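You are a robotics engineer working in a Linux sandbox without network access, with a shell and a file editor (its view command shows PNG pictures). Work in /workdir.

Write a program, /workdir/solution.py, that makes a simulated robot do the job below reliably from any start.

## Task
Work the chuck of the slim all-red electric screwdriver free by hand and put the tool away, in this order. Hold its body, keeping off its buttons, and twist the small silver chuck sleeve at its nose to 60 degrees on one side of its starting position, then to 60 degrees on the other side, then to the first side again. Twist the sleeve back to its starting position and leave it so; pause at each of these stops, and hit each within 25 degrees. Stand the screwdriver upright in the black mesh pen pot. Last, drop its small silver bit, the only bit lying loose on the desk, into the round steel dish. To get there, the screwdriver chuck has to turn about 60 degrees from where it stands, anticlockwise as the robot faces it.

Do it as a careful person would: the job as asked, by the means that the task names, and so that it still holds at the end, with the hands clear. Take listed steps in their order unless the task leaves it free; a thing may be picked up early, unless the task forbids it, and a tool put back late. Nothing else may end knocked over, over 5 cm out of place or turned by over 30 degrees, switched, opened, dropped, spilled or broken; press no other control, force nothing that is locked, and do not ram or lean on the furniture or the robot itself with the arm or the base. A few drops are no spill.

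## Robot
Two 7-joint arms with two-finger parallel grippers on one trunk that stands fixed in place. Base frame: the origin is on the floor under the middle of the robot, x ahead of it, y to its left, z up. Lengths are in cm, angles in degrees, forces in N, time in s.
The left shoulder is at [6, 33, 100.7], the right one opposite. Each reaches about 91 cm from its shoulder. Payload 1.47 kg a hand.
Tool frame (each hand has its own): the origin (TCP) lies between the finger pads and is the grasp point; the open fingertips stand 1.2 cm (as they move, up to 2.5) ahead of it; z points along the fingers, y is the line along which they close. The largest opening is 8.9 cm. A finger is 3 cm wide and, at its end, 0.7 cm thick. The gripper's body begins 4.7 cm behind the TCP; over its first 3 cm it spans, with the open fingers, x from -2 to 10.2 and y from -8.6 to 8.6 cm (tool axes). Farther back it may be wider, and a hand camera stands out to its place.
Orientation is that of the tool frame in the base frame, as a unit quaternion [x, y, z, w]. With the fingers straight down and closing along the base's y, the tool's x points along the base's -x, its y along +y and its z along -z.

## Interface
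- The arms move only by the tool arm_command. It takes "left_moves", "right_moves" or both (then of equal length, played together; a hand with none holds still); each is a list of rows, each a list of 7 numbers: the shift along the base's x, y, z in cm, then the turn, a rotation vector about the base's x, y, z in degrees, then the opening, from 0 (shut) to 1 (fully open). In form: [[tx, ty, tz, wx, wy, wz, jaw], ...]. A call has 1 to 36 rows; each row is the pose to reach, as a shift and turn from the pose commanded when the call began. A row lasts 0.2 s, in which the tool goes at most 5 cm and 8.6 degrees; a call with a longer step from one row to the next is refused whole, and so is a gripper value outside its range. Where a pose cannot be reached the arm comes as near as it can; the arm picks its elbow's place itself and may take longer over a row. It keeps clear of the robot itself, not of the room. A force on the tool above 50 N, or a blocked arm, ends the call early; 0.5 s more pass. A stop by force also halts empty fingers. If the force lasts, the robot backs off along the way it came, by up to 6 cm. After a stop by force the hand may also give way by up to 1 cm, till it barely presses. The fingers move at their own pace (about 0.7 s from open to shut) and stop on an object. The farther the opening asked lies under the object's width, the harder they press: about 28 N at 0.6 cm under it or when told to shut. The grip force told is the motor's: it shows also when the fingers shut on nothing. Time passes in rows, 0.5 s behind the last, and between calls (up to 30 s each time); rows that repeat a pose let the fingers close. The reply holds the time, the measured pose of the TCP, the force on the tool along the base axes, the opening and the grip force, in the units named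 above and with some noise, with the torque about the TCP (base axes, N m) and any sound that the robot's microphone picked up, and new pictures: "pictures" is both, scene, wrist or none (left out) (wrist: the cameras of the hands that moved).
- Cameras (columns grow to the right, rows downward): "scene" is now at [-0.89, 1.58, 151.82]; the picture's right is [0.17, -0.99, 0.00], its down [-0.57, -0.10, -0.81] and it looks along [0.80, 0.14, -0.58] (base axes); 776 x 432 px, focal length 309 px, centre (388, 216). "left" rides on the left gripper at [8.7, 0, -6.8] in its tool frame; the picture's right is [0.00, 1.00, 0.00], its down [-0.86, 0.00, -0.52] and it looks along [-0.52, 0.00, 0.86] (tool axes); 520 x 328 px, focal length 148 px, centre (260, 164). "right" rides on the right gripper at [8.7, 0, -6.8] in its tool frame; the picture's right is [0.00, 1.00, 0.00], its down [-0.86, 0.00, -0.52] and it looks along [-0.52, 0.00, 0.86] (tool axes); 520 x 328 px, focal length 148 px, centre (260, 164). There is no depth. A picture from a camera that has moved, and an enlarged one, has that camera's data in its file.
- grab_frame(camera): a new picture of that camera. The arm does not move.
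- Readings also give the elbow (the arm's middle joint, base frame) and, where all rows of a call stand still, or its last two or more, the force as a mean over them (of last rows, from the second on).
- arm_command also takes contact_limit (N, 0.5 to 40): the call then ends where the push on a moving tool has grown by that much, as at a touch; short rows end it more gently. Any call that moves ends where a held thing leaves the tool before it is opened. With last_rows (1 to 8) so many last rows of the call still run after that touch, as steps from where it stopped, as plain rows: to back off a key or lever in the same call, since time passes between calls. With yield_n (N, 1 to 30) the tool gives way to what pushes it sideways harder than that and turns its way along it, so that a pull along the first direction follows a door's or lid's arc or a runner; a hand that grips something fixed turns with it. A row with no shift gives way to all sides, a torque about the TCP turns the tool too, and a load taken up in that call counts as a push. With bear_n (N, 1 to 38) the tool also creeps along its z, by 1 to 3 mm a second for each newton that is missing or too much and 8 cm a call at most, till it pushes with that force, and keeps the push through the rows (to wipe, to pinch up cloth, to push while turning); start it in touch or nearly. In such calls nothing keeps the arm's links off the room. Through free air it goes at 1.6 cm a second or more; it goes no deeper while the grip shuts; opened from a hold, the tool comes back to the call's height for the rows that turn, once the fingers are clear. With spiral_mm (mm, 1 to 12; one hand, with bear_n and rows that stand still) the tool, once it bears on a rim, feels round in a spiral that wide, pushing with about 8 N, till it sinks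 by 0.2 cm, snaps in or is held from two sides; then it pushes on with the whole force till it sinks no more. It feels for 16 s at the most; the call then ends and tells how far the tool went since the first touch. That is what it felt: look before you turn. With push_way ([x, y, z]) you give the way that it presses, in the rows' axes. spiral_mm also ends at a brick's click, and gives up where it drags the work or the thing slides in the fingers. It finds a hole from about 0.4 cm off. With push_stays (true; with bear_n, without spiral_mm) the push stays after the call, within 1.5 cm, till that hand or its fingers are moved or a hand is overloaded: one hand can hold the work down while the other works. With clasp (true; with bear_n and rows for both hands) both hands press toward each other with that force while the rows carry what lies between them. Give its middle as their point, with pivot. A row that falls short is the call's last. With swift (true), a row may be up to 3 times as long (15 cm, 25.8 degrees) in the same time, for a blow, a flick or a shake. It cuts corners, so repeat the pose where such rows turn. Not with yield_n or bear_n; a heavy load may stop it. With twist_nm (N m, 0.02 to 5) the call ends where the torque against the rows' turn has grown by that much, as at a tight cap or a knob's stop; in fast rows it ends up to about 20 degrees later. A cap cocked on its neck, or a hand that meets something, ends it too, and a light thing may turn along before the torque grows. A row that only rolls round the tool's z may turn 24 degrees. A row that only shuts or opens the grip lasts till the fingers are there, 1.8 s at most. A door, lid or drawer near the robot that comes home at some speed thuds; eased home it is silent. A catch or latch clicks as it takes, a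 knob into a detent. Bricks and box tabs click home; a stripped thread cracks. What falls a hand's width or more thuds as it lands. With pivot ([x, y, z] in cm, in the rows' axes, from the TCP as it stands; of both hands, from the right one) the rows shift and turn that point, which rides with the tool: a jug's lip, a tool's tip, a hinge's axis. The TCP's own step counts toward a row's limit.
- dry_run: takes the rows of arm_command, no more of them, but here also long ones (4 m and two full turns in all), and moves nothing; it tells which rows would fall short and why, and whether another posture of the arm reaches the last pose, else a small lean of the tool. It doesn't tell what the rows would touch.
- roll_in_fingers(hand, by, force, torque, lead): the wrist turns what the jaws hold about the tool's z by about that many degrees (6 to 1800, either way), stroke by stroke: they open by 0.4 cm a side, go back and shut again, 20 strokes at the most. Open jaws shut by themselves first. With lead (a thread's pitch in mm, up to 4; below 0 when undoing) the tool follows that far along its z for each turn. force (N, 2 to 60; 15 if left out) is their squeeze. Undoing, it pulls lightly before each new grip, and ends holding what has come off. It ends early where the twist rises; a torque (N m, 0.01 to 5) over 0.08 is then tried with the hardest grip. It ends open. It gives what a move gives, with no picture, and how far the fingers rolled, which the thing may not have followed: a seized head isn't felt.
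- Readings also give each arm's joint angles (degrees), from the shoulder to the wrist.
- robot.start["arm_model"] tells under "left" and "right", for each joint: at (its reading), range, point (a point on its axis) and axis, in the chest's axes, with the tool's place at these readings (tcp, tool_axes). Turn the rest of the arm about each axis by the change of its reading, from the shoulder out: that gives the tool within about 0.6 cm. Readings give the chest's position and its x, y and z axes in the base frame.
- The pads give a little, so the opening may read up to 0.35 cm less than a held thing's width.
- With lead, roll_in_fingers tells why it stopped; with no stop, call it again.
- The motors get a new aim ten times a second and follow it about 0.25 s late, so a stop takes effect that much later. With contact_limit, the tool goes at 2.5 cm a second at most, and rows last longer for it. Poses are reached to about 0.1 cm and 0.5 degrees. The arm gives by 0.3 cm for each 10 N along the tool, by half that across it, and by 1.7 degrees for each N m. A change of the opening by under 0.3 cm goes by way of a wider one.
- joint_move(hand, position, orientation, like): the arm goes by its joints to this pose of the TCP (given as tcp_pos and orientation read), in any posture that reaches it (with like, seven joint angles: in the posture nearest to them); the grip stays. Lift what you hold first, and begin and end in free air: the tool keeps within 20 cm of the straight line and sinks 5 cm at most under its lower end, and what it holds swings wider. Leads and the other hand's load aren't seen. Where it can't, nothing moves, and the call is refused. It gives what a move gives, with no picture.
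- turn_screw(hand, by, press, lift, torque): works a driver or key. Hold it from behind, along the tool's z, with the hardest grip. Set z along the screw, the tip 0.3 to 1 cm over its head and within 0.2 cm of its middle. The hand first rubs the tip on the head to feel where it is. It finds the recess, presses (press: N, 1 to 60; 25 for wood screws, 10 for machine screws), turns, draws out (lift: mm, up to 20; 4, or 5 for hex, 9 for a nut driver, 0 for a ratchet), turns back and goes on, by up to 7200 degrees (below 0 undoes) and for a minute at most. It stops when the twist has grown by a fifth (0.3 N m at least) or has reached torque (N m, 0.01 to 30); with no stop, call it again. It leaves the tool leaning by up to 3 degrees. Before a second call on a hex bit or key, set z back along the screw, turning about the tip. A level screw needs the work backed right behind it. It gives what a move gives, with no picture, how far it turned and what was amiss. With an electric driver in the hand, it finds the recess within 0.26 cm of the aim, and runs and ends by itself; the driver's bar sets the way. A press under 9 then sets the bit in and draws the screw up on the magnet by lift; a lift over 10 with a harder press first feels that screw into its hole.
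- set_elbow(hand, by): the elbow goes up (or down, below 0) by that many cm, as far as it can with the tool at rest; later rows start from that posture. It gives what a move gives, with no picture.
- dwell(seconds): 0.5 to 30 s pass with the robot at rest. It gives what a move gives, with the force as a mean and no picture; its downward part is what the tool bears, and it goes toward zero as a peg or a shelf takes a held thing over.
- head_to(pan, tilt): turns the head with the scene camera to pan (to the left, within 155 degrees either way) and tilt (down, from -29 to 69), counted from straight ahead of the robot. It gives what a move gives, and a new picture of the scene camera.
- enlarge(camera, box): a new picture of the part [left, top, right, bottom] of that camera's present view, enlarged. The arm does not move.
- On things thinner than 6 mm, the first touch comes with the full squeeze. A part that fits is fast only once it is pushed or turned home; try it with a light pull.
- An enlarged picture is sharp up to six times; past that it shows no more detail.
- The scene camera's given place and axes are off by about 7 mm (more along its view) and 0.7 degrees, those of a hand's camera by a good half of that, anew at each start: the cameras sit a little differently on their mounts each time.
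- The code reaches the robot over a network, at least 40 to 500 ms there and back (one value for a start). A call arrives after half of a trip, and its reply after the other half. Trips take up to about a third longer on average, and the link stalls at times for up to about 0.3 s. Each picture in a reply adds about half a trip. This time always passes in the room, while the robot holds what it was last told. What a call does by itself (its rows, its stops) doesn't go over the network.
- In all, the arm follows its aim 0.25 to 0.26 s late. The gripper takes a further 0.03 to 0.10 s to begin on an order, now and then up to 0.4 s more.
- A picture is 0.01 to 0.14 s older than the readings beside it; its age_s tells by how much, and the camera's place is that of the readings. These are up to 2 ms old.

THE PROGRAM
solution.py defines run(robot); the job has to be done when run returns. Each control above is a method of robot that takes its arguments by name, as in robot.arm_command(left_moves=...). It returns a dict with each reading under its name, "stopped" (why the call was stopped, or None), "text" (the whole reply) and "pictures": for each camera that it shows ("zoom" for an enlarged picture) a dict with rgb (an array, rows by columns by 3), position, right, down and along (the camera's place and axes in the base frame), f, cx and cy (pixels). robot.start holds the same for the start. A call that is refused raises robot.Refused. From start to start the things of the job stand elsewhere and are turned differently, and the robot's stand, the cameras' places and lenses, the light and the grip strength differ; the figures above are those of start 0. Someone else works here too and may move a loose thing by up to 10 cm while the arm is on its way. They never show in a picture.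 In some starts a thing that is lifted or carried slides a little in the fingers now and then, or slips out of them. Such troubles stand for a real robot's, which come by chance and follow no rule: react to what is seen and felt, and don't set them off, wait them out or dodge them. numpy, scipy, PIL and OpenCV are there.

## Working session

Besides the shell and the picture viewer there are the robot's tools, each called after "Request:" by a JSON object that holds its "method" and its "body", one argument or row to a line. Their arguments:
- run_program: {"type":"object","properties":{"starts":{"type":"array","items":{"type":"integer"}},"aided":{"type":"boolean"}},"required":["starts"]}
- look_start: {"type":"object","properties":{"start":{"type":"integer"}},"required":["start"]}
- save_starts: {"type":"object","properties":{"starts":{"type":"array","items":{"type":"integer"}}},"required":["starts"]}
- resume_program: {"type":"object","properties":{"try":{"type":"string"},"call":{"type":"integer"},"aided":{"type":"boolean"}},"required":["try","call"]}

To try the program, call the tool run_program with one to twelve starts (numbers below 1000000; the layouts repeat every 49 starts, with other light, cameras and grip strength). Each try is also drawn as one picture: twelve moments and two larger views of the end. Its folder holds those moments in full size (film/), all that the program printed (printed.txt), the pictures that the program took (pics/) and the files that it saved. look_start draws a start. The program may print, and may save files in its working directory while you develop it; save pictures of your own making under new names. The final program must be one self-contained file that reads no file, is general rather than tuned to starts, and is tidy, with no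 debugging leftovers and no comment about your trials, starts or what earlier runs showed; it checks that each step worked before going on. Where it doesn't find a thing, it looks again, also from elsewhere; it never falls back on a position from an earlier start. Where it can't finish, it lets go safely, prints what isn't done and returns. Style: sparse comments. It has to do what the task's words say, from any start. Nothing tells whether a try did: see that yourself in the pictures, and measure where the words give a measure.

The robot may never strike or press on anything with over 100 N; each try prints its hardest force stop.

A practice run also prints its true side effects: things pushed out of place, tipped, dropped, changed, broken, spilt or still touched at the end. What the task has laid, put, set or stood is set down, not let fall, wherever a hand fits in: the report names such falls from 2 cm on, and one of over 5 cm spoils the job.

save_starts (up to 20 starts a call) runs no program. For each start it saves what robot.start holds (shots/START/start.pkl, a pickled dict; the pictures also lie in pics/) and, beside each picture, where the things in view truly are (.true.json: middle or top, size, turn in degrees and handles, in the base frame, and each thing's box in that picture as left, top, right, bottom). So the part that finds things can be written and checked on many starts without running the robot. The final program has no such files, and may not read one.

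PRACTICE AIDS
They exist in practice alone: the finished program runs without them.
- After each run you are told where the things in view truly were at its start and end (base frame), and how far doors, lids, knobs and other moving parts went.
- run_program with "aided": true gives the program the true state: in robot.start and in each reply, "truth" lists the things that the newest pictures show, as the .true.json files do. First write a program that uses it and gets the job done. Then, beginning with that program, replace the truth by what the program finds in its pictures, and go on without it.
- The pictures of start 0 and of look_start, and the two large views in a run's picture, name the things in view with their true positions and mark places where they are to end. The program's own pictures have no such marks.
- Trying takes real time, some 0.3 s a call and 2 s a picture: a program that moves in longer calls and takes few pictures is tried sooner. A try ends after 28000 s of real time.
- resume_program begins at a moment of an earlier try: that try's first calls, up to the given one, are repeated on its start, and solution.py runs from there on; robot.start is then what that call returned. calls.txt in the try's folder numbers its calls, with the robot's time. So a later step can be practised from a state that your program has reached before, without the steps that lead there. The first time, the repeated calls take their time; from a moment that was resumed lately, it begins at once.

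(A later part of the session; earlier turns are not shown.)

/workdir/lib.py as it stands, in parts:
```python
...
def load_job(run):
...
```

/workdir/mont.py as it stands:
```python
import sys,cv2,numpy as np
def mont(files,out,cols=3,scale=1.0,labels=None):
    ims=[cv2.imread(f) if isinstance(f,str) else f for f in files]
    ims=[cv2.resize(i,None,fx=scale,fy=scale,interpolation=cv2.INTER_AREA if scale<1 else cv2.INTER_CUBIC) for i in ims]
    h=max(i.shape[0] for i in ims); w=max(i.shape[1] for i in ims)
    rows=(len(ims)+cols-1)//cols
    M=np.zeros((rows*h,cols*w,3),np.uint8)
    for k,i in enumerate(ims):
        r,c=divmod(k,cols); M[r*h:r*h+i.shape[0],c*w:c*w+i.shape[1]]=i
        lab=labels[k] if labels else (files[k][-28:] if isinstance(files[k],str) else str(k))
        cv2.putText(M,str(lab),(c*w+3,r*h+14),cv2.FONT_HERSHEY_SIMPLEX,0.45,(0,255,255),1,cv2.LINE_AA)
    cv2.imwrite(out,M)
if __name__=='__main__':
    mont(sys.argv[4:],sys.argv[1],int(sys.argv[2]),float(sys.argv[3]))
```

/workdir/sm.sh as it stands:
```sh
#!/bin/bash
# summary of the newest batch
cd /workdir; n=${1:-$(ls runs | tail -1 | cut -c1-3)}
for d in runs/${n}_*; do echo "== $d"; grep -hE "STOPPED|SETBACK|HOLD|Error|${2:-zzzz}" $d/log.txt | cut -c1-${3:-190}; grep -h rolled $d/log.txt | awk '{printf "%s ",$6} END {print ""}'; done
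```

Request:
{"method": "run_program", "body": {
  "starts": [20,22,23,25,26,28],
  "aided": true
}}

```text
start 20: the program ran to its end; ended at 470 s after 398 calls; force stops 0; side effects: none; picture: runs/023_start20/film.png
truly, at the start (base frame, cm): red electric screwdriver middle [73.4, -8.4, 75.9], turned -103.0 degrees; pen pot top [70.2, -28.6, 75.4], turned -49.0 degrees; dish top [58.4, 43.2, 76.4], turned -22.0 degrees; steel parts dish middle [58.4, 43.2, 77.1], turned -22.0 degrees; pen pot middle [70.2, -28.6, 79.9], turned -49.0 degrees
truly, at the end (base frame, cm): red electric screwdriver middle [77.1, -14.4, 76.1], turned 43.0 degrees; screwdriver chuck middle [83.5, -8.4, 76.3], turned to -0.0 degrees (shut 0.0, open 360.0); pen pot top [70.2, -28.6, 75.4], turned -49.0 degrees; dish top [58.4, 43.2, 76.4], turned -22.0 degrees; steel parts dish middle [58.4, 43.2, 77.1], turned -22.0 degrees
truly, parts that move: screwdriver chuck turns from 0 (shut) to 360 (open) degrees: 0 at the start, -60.2 to 60.1 on the way, -0 at the end; screwdriver tighten button slides from 0 (shut) to 1 (open) mm: -0 at the start, -0 to -0 on the way, -0 at the end; screwdriver loosen button slides from 0 (shut) to 1 (open) mm: -0 at the start, -0 to -0 on the way, -0 at the end; mouse main button slides from 0 (shut) to 1 (open) mm: -0 at the start, -0 to -0 on the way, -0 at the end; keyboard right arrow key slides from 0 (shut) to 3 (open) mm: -0 at the start, -0 to -0 on the way, -0 at the end; keyboard page down key slides from 0 (shut) to 3 (open) mm: -0 at the start, -0 to -0 on the way, -0 at the end; mouse menu button slides from 0 (shut) to 1 (open) mm: -0 at the start, -0 to -0 on the way, -0 at the end; mouse wheel turns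 from 0 (shut) to 360 (open) degrees: 0 at the start, 0 to 0 on the way, 0 at the end
Setback: the right arm was stopped: stopped (right hand): the held thing left the tool; the commanded pose is now the measured one.
Setback: test drop.
Setback: test drop.
Setback: test drop.
Setback: the right arm was stopped: stopped (right hand): the held thing left the tool; the commanded pose is now the measured one.
Setback: the screwdriver is out of reach.
Setback: the screwdriver is out of reach.
Setback: the screwdriver is out of reach.
Setback: the screwdriver is out of reach.
Setback: the screwdriver is out of reach.
Setback: the screwdriver is out of reach.
Setback: the screwdriver is out of reach.
Setback: the screwdriver is out of reach.
Setback: the screwdriver is out of reach.
Setback: the screwdriver is out of reach.
Not done: stand the screwdriver in the pot, drop the bit into the dish.

start 22: the program ran to its end; ended at 186 s after 141 calls; force stops 0; side effects: none; picture: runs/023_start22/film.png
truly, at the start (base frame, cm): red electric screwdriver middle [69.6, 13.4, 75.9], turned -109.0 degrees; pen pot top [56.9, -15.9, 75.4], turned 81.0 degrees; dish top [57.1, 41.3, 76.4], turned -72.0 degrees; pen pot middle [56.9, -15.9, 79.9], turned 81.0 degrees; steel parts dish middle [57.1, 41.3, 77.1], turned -72.0 degrees
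truly, at the end (base frame, cm): red electric screwdriver middle [55.9, -14.8, 83.6], turned -63.0 degrees; pen pot top [56.9, -15.9, 75.4], turned 81.0 degrees; fitted cross bit middle [56.9, 41.2, 76.6], turned -60.0 degrees; dish top [57.1, 41.3, 76.4], turned -72.0 degrees; steel parts dish middle [57.1, 41.3, 77.1], turned -72.0 degrees
truly, parts that move: screwdriver chuck turns from 0 (shut) to 360 (open) degrees: 0 at the start, -60 to 60.3 on the way, 0.1 at the end; screwdriver tighten button slides from 0 (shut) to 1 (open) mm: -0 at the start, -0 to -0 on the way, -0 at the end; screwdriver loosen button slides from 0 (shut) to 1 (open) mm: -0 at the start, -0 to -0 on the way, -0 at the end; keyboard right arrow key slides from 0 (shut) to 3 (open) mm: -0 at the start, -0 to -0 on the way, -0 at the end; mouse menu button slides from 0 (shut) to 1 (open) mm: -0 at the start, -0 to -0 on the way, -0 at the end; mouse main button slides from 0 (shut) to 1 (open) mm: -0 at the start, -0 to -0 on the way, -0 at the end; keyboard page down key slides from 0 (shut) to 3 (open) mm: -0 at the start, -0 to -0 on the way, -0 at the end; keyboard down arrow key slides from 0 (shut) to 3 (open) mm: -0 at the start, -0 to -0 on the way, -0 at the end
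The chuck is worked free, the screwdriver stands in the pot and the bit lies in the dish.

start 23: the program ran to its end; ended at 453 s after 299 calls; force stops 0; side effects: none; picture: runs/023_start23/film.png
truly, at the start (base frame, cm): red electric screwdriver middle [67.9, -7.4, 75.9], turned 107.0 degrees; pen pot top [49.7, -20.6, 75.4], turned -94.0 degrees; dish top [63.6, 45.1, 76.4], turned 153.0 degrees; steel parts dish middle [63.6, 45.1, 77.1], turned 153.0 degrees
truly, at the end (base frame, cm): fitted cross bit middle [63.6, 45.4, 76.6], turned 84.0 degrees; dish top [63.6, 45.1, 76.4], turned 153.0 degrees
truly, parts that move: screwdriver chuck turns from 0 (shut) to 360 (open) degrees: 0 at the start, -60.1 to 60.1 on the way, -0.1 at the end; keyboard right arrow key slides from 0 (shut) to 3 (open) mm: -0 at the start, -0 to -0 on the way, -0 at the end; keyboard space key slides from 0 (shut) to 3 (open) mm: -0 at the start, -0 to -0 on the way, -0 at the end; keyboard second shift key slides from 0 (shut) to 3 (open) mm: -0 at the start, -0 to -0 on the way, -0 at the end; keyboard page down key slides from 0 (shut) to 3 (open) mm: -0 at the start, -0 to -0 on the way, -0 at the end; keyboard enter key slides from 0 (shut) to 3 (open) mm: -0 at the start, -0 to -0 on the way, -0 at the end; keyboard page up key slides from 0 (shut) to 3 (open) mm: -0 at the start, -0 to -0 on the way, -0 at the end; keyboard end key slides from 0 (shut) to 3 (open) mm: -0 at the start, -0 to -0 on the way, -0 at the end
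Setback: test drop.
Setback: test drop.
Setback: test drop.
Setback: the bit slipped out.
The chuck is worked free, the screwdriver stands in the pot and the bit lies in the dish.

start 25: the program ran to its end; ended at 1934 s after 1193 calls; force stops 0; side effects: screwdriver on the floor; picture: runs/023_start25/film.png
truly, at the start (base frame, cm): red electric screwdriver middle [45.0, 1.0, 75.9], turned 107.0 degrees; pen pot top [54.8, -19.6, 75.4], turned -68.0 degrees; dish top [58.7, 47.9, 76.4], turned 145.0 degrees; pen pot middle [54.8, -19.6, 79.9], turned -68.0 degrees; black adapter plug middle [74.5, -10.6, 75.4], turned -160.0 degrees; marker pen middle [72.5, -26.0, 75.9], turned -84.0 degrees; steel parts dish middle [58.7, 47.9, 77.1], turned 145.0 degrees
truly, at the end (base frame, cm): red electric screwdriver middle [32.8, 19.9, 0.9], turned -28.0 degrees
truly, parts that move: screwdriver chuck turns from 0 (shut) to 360 (open) degrees: 0 at the start, 0 to 0 on the way, 0 at the end; keyboard space key slides from 0 (shut) to 3 (open) mm: -0 at the start, -0 to -0 on the way, -0 at the end; mouse menu button slides from 0 (shut) to 1 (open) mm: -0 at the start, -0 to -0 on the way, -0 at the end; keyboard second shift key slides from 0 (shut) to 3 (open) mm: -0 at the start, -0 to -0 on the way, -0 at the end; keyboard enter key slides from 0 (shut) to 3 (open) mm: -0 at the start, -0 to -0 on the way, -0 at the end; keyboard backslash key slides from 0 (shut) to 3 (open) mm: -0 at the start, -0 to -0 on the way, -0 at the end; keyboard backspace key slides from 0 (shut) to 3 (open) mm: -0 at the start, -0 to -0 on the way, -0 at the end; keyboard right arrow key slides from 0 (shut) to 3 (open) mm: -0 at the start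, -0 to -0 on the way, -0 at the end
Setback: the screwdriver slipped out.
Setback: test drop.
Setback: the screwdriver was not found.
Setback: the screwdriver was not found.
Setback: the screwdriver was not found.
Setback: the screwdriver was not found.
Setback: the screwdriver was not found.
Setback: the screwdriver was not found.
Setback: the screwdriver was not found.
Setback: the screwdriver was not found.
Setback: the screwdriver was not found.
Setback: the screwdriver was not found.
Setback: the screwdriver was not found.
Setback: the screwdriver was not found.
Setback: the screwdriver was not found.
Not done: twist the chuck, stand the screwdriver in the pot, drop the bit into the dish.

start 26: the program ran to its end; ended at 1896 s after 1259 calls; force stops 0; side effects: screwdriver on the floor; picture: runs/023_start26/film.png
truly, at the start (base frame, cm): red electric screwdriver middle [53.6, -8.0, 75.9], turned -120.0 degrees; pen pot top [53.0, -23.8, 75.4], turned -59.0 degrees; dish top [54.9, 32.3, 76.4], turned -3.0 degrees; pen pot middle [53.0, -23.8, 79.9], turned -59.0 degrees; steel parts dish middle [54.9, 32.3, 77.1], turned -3.0 degrees
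truly, at the end (base frame, cm): red electric screwdriver middle [32.5, -2.1, 0.9], turned 65.0 degrees
truly, parts that move: screwdriver chuck turns from 0 (shut) to 360 (open) degrees: 0 at the start, 0 to 0 on the way, 0 at the end; screwdriver tighten button slides from 0 (shut) to 1 (open) mm: -0 at the start, -0 to -0 on the way, -0 at the end; screwdriver loosen button slides from 0 (shut) to 1 (open) mm: -0 at the start, -0 to -0 on the way, -0 at the end; mouse menu button slides from 0 (shut) to 1 (open) mm: -0 at the start, -0 to -0 on the way, -0 at the end; mouse main button slides from 0 (shut) to 1 (open) mm: -0 at the start, -0 to -0 on the way, -0 at the end; keyboard right arrow key slides from 0 (shut) to 3 (open) mm: -0 at the start, -0 to -0 on the way, -0 at the end; keyboard page down key slides from 0 (shut) to 3 (open) mm: -0 at the start, -0 to -0 on the way, -0 at the end; keyboard down arrow key slides from 0 (shut) to 3 (open) mm: -0 at the start, -0 to -0 on the way, -0 at the end
Setback: test drop.
Setback: test drop.
Setback: the screwdriver was not found.
Setback: the screwdriver was not found.
Setback: the screwdriver was not found.
Setback: the screwdriver was not found.
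Setback: the screwdriver was not found.
Setback: the screwdriver was not found.
Setback: the screwdriver was not found.
Setback: the screwdriver was not found.
Setback: the screwdriver was not found.
Setback: the screwdriver was not found.
Setback: the screwdriver was not found.
Setback: the screwdriver was not found.
Setback: the screwdriver was not found.
Not done: twist the chuck, stand the screwdriver in the pot, drop the bit into the dish.

start 28: the program ran to its end; ended at 292 s after 256 calls; force stops 0; side effects: none; picture: runs/023_start28/film.png
truly, at the start (base frame, cm): red electric screwdriver middle [69.3, 2.1, 75.9], turned 120.0 degrees; pen pot top [62.7, -15.8, 75.4], turned -86.0 degrees; dish top [61.3, 36.5, 76.4], turned 141.0 degrees; pen pot middle [62.7, -15.8, 79.9], turned -86.0 degrees; steel parts dish middle [61.3, 36.5, 77.1], turned 141.0 degrees
truly, at the end (base frame, cm): red electric screwdriver middle [63.6, -16.0, 83.6], turned -84.0 degrees; fitted cross bit middle [61.3, 36.3, 76.6], turned -62.0 degrees; dish top [61.3, 36.5, 76.4], turned 142.0 degrees
truly, parts that move: screwdriver chuck turns from 0 (shut) to 360 (open) degrees: 0 at the start, -59.9 to 60.1 on the way, 0.2 at the end; keyboard second control key slides from 0 (shut) to 3 (open) mm: -0 at the start, -0 to -0 on the way, -0 at the end; keyboard fn key slides from 0 (shut) to 3 (open) mm: -0 at the start, -0 to -0 on the way, -0 at the end; keyboard left arrow key slides from 0 (shut) to 3 (open) mm: -0 at the start, -0 to -0 on the way, -0 at the end; keyboard down arrow key slides from 0 (shut) to 3 (open) mm: -0 at the start, -0 to -0 on the way, -0 at the end; keyboard right arrow key slides from 0 (shut) to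 3 (open) mm: -0 at the start, -0 to -0 on the way, -0 at the end; keyboard space key slides from 0 (shut) to 3 (open) mm: -0 at the start, -0 to -0 on the way, -0 at the end; keyboard page down key slides from 0 (shut) to 3 (open) mm: -0 at the start, -0 to -0 on the way, -0 at the end
Setback: test drop.
Setback: test drop.
Setback: test drop.
The chuck is worked free, the screwdriver stands in the pot and the bit lies in the dish.
```

```bash
cd /workdir && ./sm.sh 023 'TRUTH|DROP|lay|aside \[.*[1-9]' 150 | grep -v "test drop" | sed "s/('fitted cr'/(bit/; s/('red elect'/(sd/; s/\[('left.*//"| head -90
```

```text
== runs/023_start20
42 t=50 STOPPED joint_move stopped (right hand): the held thing left the tool; the commanded pose is now the measured one
42 t=50 SETBACK the right arm was stopped: stopped (right hand): the held thing left the tool; the commanded pose is now the measured one 
45 t=52 TRUTH (sd, [71.0, -7.4, 75.9], 0, -116.0) (bit, [61.6, 10.0, 75.2], 90, -90.0)
77 t=93 DROP driver [70.04 -8.94 85.07] ['work_screwdriver', 'twist_chuck', 'go_to_station', 'travel']
80 t=99 TRUTH (sd, [70.9, -7.3, 75.9], 0, -117.0) (bit, [61.6, 10.0, 75.2], 90, -90.0)
114 t=141 DROP driver [64.47 -5.36 89.57] ['work_screwdriver', 'twist_chuck', 'go_to_station', 'travel']
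117 t=147 TRUTH (sd, [70.1, -7.5, 75.9], 0, -52.0) (bit, [61.6, 10.0, 75.2], 90, -90.0)
154 t=188 DROP driver [70.21 -7.68 80.62] ['attempt', 'work_screwdriver', 'lay_down', 'travel']
157 t=197 TRUTH (sd, [70.1, -7.6, 75.9], 0, -52.0) (bit, [61.6, 10.0, 75.2], 90, -90.0)
195 t=244 lay {'middle': array([65.  ,  0.  , 75.88]), 'nose': array([-0.5 , -0.87,  0.  ])}
260 t=349 STOPPED joint_move stopped (right hand): the held thing left the tool; the commanded pose is now the measured one
260 t=349 SETBACK the right arm was stopped: stopped (right hand): the held thing left the tool; the commanded pose is now the measured one 
263 t=351 TRUTH (sd, [77.1, -14.4, 76.1], 84, 43.0) (bit, [61.6, 10.0, 75.2], 90, -90.0)
277 t=370 SETBACK the screwdriver is out of reach 
279 t=372 TRUTH (sd, [77.1, -14.4, 76.1], 84, 43.0) (bit, [61.6, 10.0, 75.2], 90, -90.0)
288 t=380 SETBACK the screwdriver is out of reach 
290 t=382 TRUTH (sd, [77.1, -14.4, 76.1], 84, 43.0) (bit, [61.6, 10.0, 75.2], 90, -90.0)
299 t=390 SETBACK the screwdriver is out of reach 
301 t=392 TRUTH (sd, [77.1, -14.4, 76.1], 84, 43.0) (bit, [61.6, 10.0, 75.2], 90, -90.0)
310 t=400 SETBACK the screwdriver is out of reach 
312 t=401 TRUTH (sd, [77.1, -14.4, 76.1], 84, 43.0) (bit, [61.6, 10.0, 75.2], 90, -90.0)
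321 t=409 SETBACK the screwdriver is out of reach 
323 t=411 TRUTH (sd, [77.1, -14.4, 76.1], 84, 43.0) (bit, [61.6, 10.0, 75.2], 90, -90.0)
332 t=419 SETBACK the screwdriver is out of reach 
334 t=421 TRUTH (sd, [77.1, -14.4, 76.1], 84, 43.0) (bit, [61.6, 10.0, 75.2], 90, -90.0)
343 t=429 SETBACK the screwdriver is out of reach 
345 t=431 TRUTH (sd, [77.1, -14.4, 76.1], 84, 43.0) (bit, [61.6, 10.0, 75.2], 90, -90.0)
354 t=439 SETBACK the screwdriver is out of reach 
356 t=440 TRUTH (sd, [77.1, -14.4, 76.1], 84, 43.0) (bit, [61.6, 10.0, 75.2], 90, -90.0)
365 t=448 SETBACK the screwdriver is out of reach 
367 t=450 TRUTH (sd, [77.1, -14.4, 76.1], 84, 43.0) (bit, [61.6, 10.0, 75.2], 90, -90.0)
376 t=458 SETBACK the screwdriver is out of reach 
378 t=460 TRUTH (sd, [77.1, -14.4, 76.1], 84, 43.0) (bit, [61.6, 10.0, 75.2], 90, -90.0)
60.1 -60.2 60.0 -0.1 
== runs/023_start22
39 t=45 DROP driver [69.15 11.67 77.99] ['pick_driver', 'close_on_driver', 'nudge', 'line']
120 t=161 DROP bit [56.74 19.85 77.49] ['pick_bit', 'close_on_bit', 'nudge', 'line']
60.3 -59.9 59.8 0.1 
== runs/023_start23
40 t=63 DROP driver [64.27 -4.48 87.6 ] ['work_screwdriver', 'twist_chuck', 'go_to_station', 'travel']
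43 t=69 TRUTH (sd, [61.1, -9.6, 75.9], 180, 152.0) (bit, [56.6, 15.0, 75.2], 90, -90.0)
77 t=121 DROP driver [58.82 -4.91 88.89] ['work_screwdriver', 'twist_chuck', 'go_to_station', 'travel']
80 t=128 TRUTH (sd, [61.6, -2.8, 75.9], 180, 105.0) (bit, [56.6, 15.0, 75.2], 90, -90.0)
111 t=174 DROP driver [61.07 -0.98 81.01] ['work_screwdriver', 'twist_chuck', 'go_to_station', 'travel']
114 t=182 TRUTH (sd, [61.6, -2.8, 75.9], 180, 106.0) (bit, [56.6, 15.0, 75.2], 90, -90.0)
251 t=397 DROP bit [63.87 44.25 84.63] ['attempt', 'stow_bit', 'lower_bit', 'line']
253 t=408 SETBACK the bit slipped out 
256 t=410 TRUTH (sd, [50.4, -20.4, 83.6], 90, 7.0) (bit, [63.6, 45.4, 76.6], 90, 84.0)
60.1 -60.1 60.0 -0.2 
== runs/023_start25
38 t=54 STOPPED arm_command stopped in row 5 (left hand): the held thing left the tool; the commanded pose is now the measured one
38 t=54 SETBACK the screwdriver slipped out 
41 t=56 TRUTH (sd, [45.1, 1.0, 75.9], 0, 107.0) (bit, [51.6, 15.0, 75.2], 90, -90.0)
71 t=100 DROP driver [44.62  2.7  89.12] ['work_screwdriver', 'twist_chuck', 'go_to_station', 'travel']
74 t=106 TRUTH (sd, [32.8, 19.9, 0.9], 0, -28.0) (bit, [51.6, 15.0, 75.2], 90, -90.0)
159 t=247 SETBACK the screwdriver was not found 
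161 t=249 TRUTH (sd, [32.8, 19.9, 0.9], 0, -28.0) (bit, [51.6, 15.0, 75.2], 90, -90.0)
244 t=382 SETBACK the screwdriver was not found 
246 t=384 TRUTH (sd, [32.8, 19.9, 0.9], 0, -28.0) (bit, [51.6, 15.0, 75.2], 90, -90.0)
329 t=524 SETBACK the screwdriver was not found 
331 t=526 TRUTH (sd, [32.8, 19.9, 0.9], 0, -28.0) (bit, [51.6, 15.0, 75.2], 90, -90.0)
414 t=663 SETBACK the screwdriver was not found 
416 t=665 TRUTH (sd, [32.8, 19.9, 0.9], 0, -28.0) (bit, [51.6, 15.0, 75.2], 90, -90.0)
499 t=805 SETBACK the screwdriver was not found 
501 t=807 TRUTH (sd, [32.8, 19.9, 0.9], 0, -28.0) (bit, [51.6, 15.0, 75.2], 90, -90.0)
584 t=943 SETBACK the screwdriver was not found 
586 t=945 TRUTH (sd, [32.8, 19.9, 0.9], 0, -28.0) (bit, [51.6, 15.0, 75.2], 90, -90.0)
669 t=1080 SETBACK the screwdriver was not found 
671 t=1082 TRUTH (sd, [32.8, 19.9, 0.9], 0, -28.0) (bit, [51.6, 15.0, 75.2], 90, -90.0)
754 t=1221 SETBACK the screwdriver was not found 
756 t=1223 TRUTH (sd, [32.8, 19.9, 0.9], 0, -28.0) (bit, [51.6, 15.0, 75.2], 90, -90.0)
839 t=1361 SETBACK the screwdriver was not found 
841 t=1363 TRUTH (sd, [32.8, 19.9, 0.9], 0, -28.0) (bit, [51.6, 15.0, 75.2], 90, -90.0)
924 t=1502 SETBACK the screwdriver was not found 
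926 t=1504 TRUTH (sd, [32.8, 19.9, 0.9], 0, -28.0) (bit, [51.6, 15.0, 75.2], 90, -90.0)
1009 t=1638 SETBACK the screwdriver was not found 
1011 t=1640 TRUTH (sd, [32.8, 19.9, 0.9], 0, -28.0) (bit, [51.6, 15.0, 75.2], 90, -90.0)
1094 t=1781 SETBACK the screwdriver was not found 
1096 t=1783 TRUTH (sd, [32.8, 19.9, 0.9], 0, -28.0) (bit, [51.6, 15.0, 75.2], 90, -90.0)
1179 t=1918 SETBACK the screwdriver was not found 
1181 t=1920 TRUTH (sd, [32.8, 19.9, 0.9], 0, -28.0) (bit, [51.6, 15.0, 75.2], 90, -90.0)

== runs/023_start26
43 t=53 DROP driver [52.55 -9.67 88.92] ['work_screwdriver', 'twist_chuck', 'go_to_station', 'travel']
46 t=60 TRUTH (sd, [55.1, -8.8, 75.9], 90, -120.0) (bit, [56.6, 20.0, 75.2], 90, -90.0)
81 t=106 DROP driver [ 54.25 -10.23 107.92] ['work_screwdriver', 'twist_chuck', 'go_to_station', 'travel']
84 t=112 TRUTH (sd, [32.5, -2.1, 0.9], 180, 65.0) (bit, [56.6, 20.0, 75.2], 90, -90.0)
174 t=249 SETBACK the screwdriver was not found 
176 t=251 TRUTH (sd, [32.5, -2.1, 0.9], 180, 65.0) (bit, [56.6, 20.0, 75.2], 90, -90.0)
```

```bash
cd /workdir && cat > t_x.py <<'E'
exec(open('lib.py').read())
ims=[]
for r in ('023_start20','023_start25','023_start26','021_start12','018_start40','020_start10'):
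    j=load_job(r)
    bare=j.room>0
    hull=np.zeros(bare.shape,np.uint8)
    cv2.fillConvexPoly(hull,cv2.convexHull(np.argwhere(j.room>2)[:,::-1].astype(np.int32)),1)
    im=np.dstack([np.clip(j.room*16,0,255),hull*90,bare*120]).astype(np.uint8)[::-1,::-1]
    ims.append(np.ascontiguousarray(im))
print(j.arms['left'].low,j.arms['left'].high)
mont(ims,'v/a.png',3,1.0)
E
python3 t_x.py
```

```text
[-175. -116. -175.   -3. -175.  -95. -175.] [175. 118. 175. 181. 175. 178. 175.]
```

View /workdir/v/a.png

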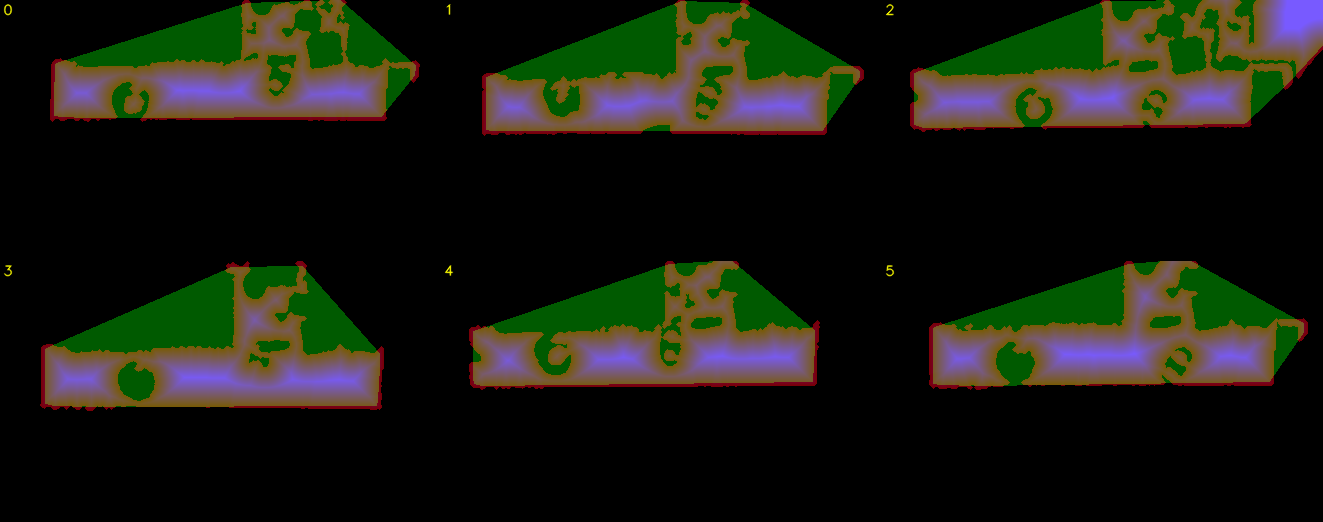

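```bash
cd /workdir && wc -l src/*.py && cat mk.sh && cat src/a_geo.py
```

```text
   161 src/a_geo.py
   379 src/b_see.py
   230 src/c_body.py
   718 src/d_job.py
    35 src/x1.py
    36 src/x2.py
    15 src/x3.py
   124 src/x4.py
   120 src/x5.py
   117 src/z_dev.py
  1935 total
#!/bin/bash
cd /workdir
if [ "$1" = final ]; then cat src/a_geo.py src/b_see.py src/c_body.py src/d_job.py > solution.py
else cat src/a_geo.py src/b_see.py src/c_body.py src/d_job.py src/${1:-z_dev}.py > solution.py; fi
python3 -c "import ast;ast.parse(open('/workdir/solution.py').read())" && wc -l solution.py
import itertools

import numpy as np
import cv2
from scipy import ndimage, optimize
from scipy.spatial.transform import Rotation

UP = np.array([0.0, 0.0, 1.0])
HANDS = ("left", "right")
OTHER = {"left": "right", "right": "left"}
FINGER, HELD, HAND, LINK, UPPER = range(5)
FULL_OPENING = 8.9
USUAL_DESK_HEIGHT = 75.0

# Sizes of the things, in cm. Along the screwdriver, 0 is the middle of its red body and + its nose.
BODY_END, BODY_RADIUS, CHUCK_END, CHUCK_WIDTH, BUTTONS_FROM = 8.2, 0.9, 9.2, 0.8, 3.75
BODY_PROFILE = ((-8.3, 0.66), (-8.05, 0.89), (7.8, 0.89), (8.1, 0.75), (8.25, 0.5))
POT_RADIUS, POT_HEIGHT, POT_FLOOR = 4.0, 9.8, 0.4
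DISH_RADIUS, DISH_HEIGHT, DISH_FLOOR = 7.4, 4.2, 1.4
BIT_LENGTH, BIT_WIDTH = 2.8, 0.42

# Degrees from the start, anticlockwise when facing the chuck.
STOPS = (60, -60, 60, 0)


def unit(v):
    v = np.asarray(v, float)
    return v / np.linalg.norm(v, axis=-1, keepdims=True)


def turn(axis, degrees):
    return Rotation.from_rotvec(unit(axis) * np.radians(degrees)).as_matrix()


def turn_between(a, b):
    """Rotation vector, in degrees, that takes orientation a to b."""
    return Rotation.from_matrix(b @ a.T).as_rotvec(degrees=True)


def frame(z, x):
    z = unit(z)
    x = unit(x - (x @ z) * z)
    return np.column_stack([x, np.cross(z, x), z])


def heading(azimuth, elevation=0.0):
    a, e = np.radians([azimuth, elevation])
    return np.array([np.cos(a) * np.cos(e), np.sin(a) * np.cos(e), np.sin(e)])


def azimuth_of(v):
    return np.degrees(np.arctan2(v[1], v[0]))


class Arm:
    """Kinematics of one arm, for batches of postures."""

    def __init__(self, model, chest):
        self.at = np.array(model["at"], float)
        self.low, self.high = np.array(model["range"], float).T
        self.points = np.array(model["point"], float) + chest
        self.axes = unit(model["axis"])
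        self.tcp = np.array(model["tcp"], float) + chest
        self.tool = Rotation.from_matrix(np.array(model["tool_axes"]).T).as_matrix()
        self.shoulder = self.points[0]
        self.stretch = np.linalg.norm(np.diff(self.points[[0, 3, 5]], axis=0), axis=1).sum()
        self.skew = np.array([np.cross(np.eye(3), a) for a in self.axes])

    def forward(self, q):
        angle = np.radians(np.atleast_2d(q) - self.at)
        n = len(angle)
        R, t = np.tile(np.eye(3), (n, 1, 1)), np.zeros((n, 3))
        points, axes = np.empty((n, 7, 3)), np.empty((n, 7, 3))
        for j, K in enumerate(self.skew):
            points[:, j] = R @ self.points[j] + t
            axes[:, j] = R @ self.axes[j]
            a = angle[:, j, None, None]
            R = R @ (np.eye(3) + np.sin(a) * K + (1 - np.cos(a)) * (K @ K))
            t = points[:, j] - R @ self.points[j]
        return R @ self.tcp + t, R @ self.tool, points, axes

    def solve(self, pos, rot, seed, steps=45, settle=True):
        """Postures near seed (settle: with the elbow high), and whether each is a comfortable hit."""
        pos, rot = np.reshape(pos, (-1, 3)), np.reshape(rot, (-1, 3, 3))
        q = np.array(np.broadcast_to(seed, (len(pos), 7)), float)
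        for step in range(steps + 1):
            p, R, points, axes = self.forward(q)
            spin = Rotation.from_matrix(rot @ R.transpose(0, 2, 1)).as_rotvec()
            error = np.hstack([pos - p, 20 * spin])
            if step == steps:
                break
            J = np.concatenate([np.cross(axes, p[:, None] - points), 20 * axes], 2).transpose(0, 2, 1)
            inverse = J.transpose(0, 2, 1) @ np.linalg.inv(J @ J.transpose(0, 2, 1) + 2 * np.eye(6))
            wish = np.zeros_like(q)
            if settle and step < steps - 8:
                wish[:, :3] = 0.015 * np.cross(axes[:, :3], points[:, 3:4] - points[:, :3])[..., 2]
            dq = np.degrees(wish + (inverse @ (error - (J @ wish[..., None])[..., 0])[..., None])[..., 0])
            q += dq * np.minimum(1, 20 / (np.abs(dq).max(1, keepdims=True) + 1e-9))
            q[:, 1::2] = np.clip(q[:, 1::2], self.low[1::2], self.high[1::2])
        if settle:
            q[:, ::2] = (q[:, ::2] + 180) % 360 - 180
        span = np.linalg.norm(points[:, 5] - self.shoulder, axis=1)
        return q, (np.linalg.norm(error, axis=1) < 0.1) & (span < self.stretch - 0.7) & (self.slack(q) > 3)

    def slack(self, q):
        return np.minimum(q - self.low, self.high - q).min(-1)

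    def postures(self, pos, rot):
        """Postures for each pose with several turns of the wrist, as (pose index, posture)."""
        pos, rot = np.reshape(pos, (-1, 3)), np.reshape(rot, (-1, 3, 3))
        wrists = np.array([[0, 70], [0, -30], [90, 40], [-90, 40]])
        index = np.repeat(np.arange(len(pos)), len(wrists))
        seeds = np.tile([0.0, 20, 0, 100, 0, 0, 0], (len(index), 1))
        seeds[:, 4:6] = np.tile(wrists, (len(pos), 1))
        seeds[:, 0] = self.axes[0, 2] * azimuth_of((pos[index] - self.shoulder).T)
        _, R, _, axes = self.forward(seeds)
        seeds[:, 6] = (Rotation.from_matrix(rot[index] @ R.transpose(0, 2, 1)).as_rotvec(degrees=True) * axes[:, 6]).sum(1)
        q, good = self.solve(pos[index], rot[index], seeds)
        _, first = np.unique(np.column_stack([index, np.round(q[:, 4:] / 25)])[good], axis=0, return_index=True)
        return index[good][first], q[good][first]

    def place(self, q, pos):
        """Brings the tool to pos with the first four joints alone."""
        q = np.array(q, float)
        for _ in range(20):
            p, _, points, axes = self.forward(q)
            J = np.cross(axes[:, :4], p[:, None] - points[:, :4])
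            step = J @ np.linalg.solve(J.transpose(0, 2, 1) @ J + 20 * np.eye(3), (pos - p)[..., None])
            q[:, :4] = np.clip(q[:, :4] + np.clip(np.degrees(step[..., 0]), -10, 10), self.low[:4] + 4, self.high[:4] - 4)
        return q

    def balls(self, q, width, held=None):
        """The arm as balls: centres for each posture, radii, and the kind of each."""
        p, R, points, axes = self.forward(q)
        local = hand_balls(width)
        if held is not None:
            rod = held.at(np.linspace(0.9 - BODY_END, CHUCK_END - 0.9, 11))
            local = np.vstack([local, np.column_stack([rod, np.full(11, BODY_RADIUS), np.full(11, HELD)])])
        elbow, wrist = points[:, 3], points[:, 5]
        bend = wrist + axes[:, 4] * ((elbow - wrist) * axes[:, 4]).sum(1, keepdims=True)
        links = [(wrist, 8.0, LINK), (elbow, 8.5, UPPER)]
        links += [(wrist + k * (bend - wrist), 6.0, LINK) for k in (0.25, 0.45, 0.65, 0.85)]
        links += [(points[:, 1] + k * (elbow - points[:, 1]), 8.0, UPPER) for k in (0, 0.33, 0.66)]
        centres = np.concatenate([p[:, None] + local[:, :3] @ R.transpose(0, 2, 1), np.stack([l[0] for l in links], 1)], 1)
        return centres, np.append(local[:, 3], [l[1] for l in links]), np.append(local[:, 4], [l[2] for l in links])


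def tip_length(width):
    """How far the fingertips stand ahead of the TCP at an opening."""
    return np.interp(width, [0, 0.8, 1.8, 2.7, 3.6, 5.3, 8.9], [2.45, 2.5, 2.5, 2.48, 2.42, 2.22, 1.2])


def hand_balls(width):
    tip, half = tip_length(width), width / 2
    side = [(x, half + 0.45, tip - back, 0.45, FINGER) for x in (-1.15, 0, 1.15) for back in (0.38, 1.3)]
    side += [(x, half + 0.7, tip - 2.7, 0.9, FINGER) for x in (-0.7, 0.7)]
    side += [(0, half + 1.2, tip - 4.3, 1.6, FINGER), (0, half + 2.3, tip - 5.8, 1.6, FINGER), (0, 4.4 + 0.3 * width, -4.3, 1.5, HAND),
             (0, 3.3, -6.5, 2.4, HAND), (0, 2.2, -9.5, 3.2, HAND), (0, 1, -13, 3.8, HAND), (-3, 1, -9.5, 2, HAND),
             (0, 5, -17, 2, HAND), (8.7, 1, -6.8, 2.2, HAND)]
    middle = [(0, 0, -6.5, 2.4, HAND), (6, 0, -10, 1.5, HAND), (0, 0, -17, 4.5, HAND), (0, 0, -21, 5, HAND), (0, 0, -25, 5.5, HAND)]
    return np.vstack([side, np.multiply(side, [1, -1, 1, 1, 1]), middle])
```

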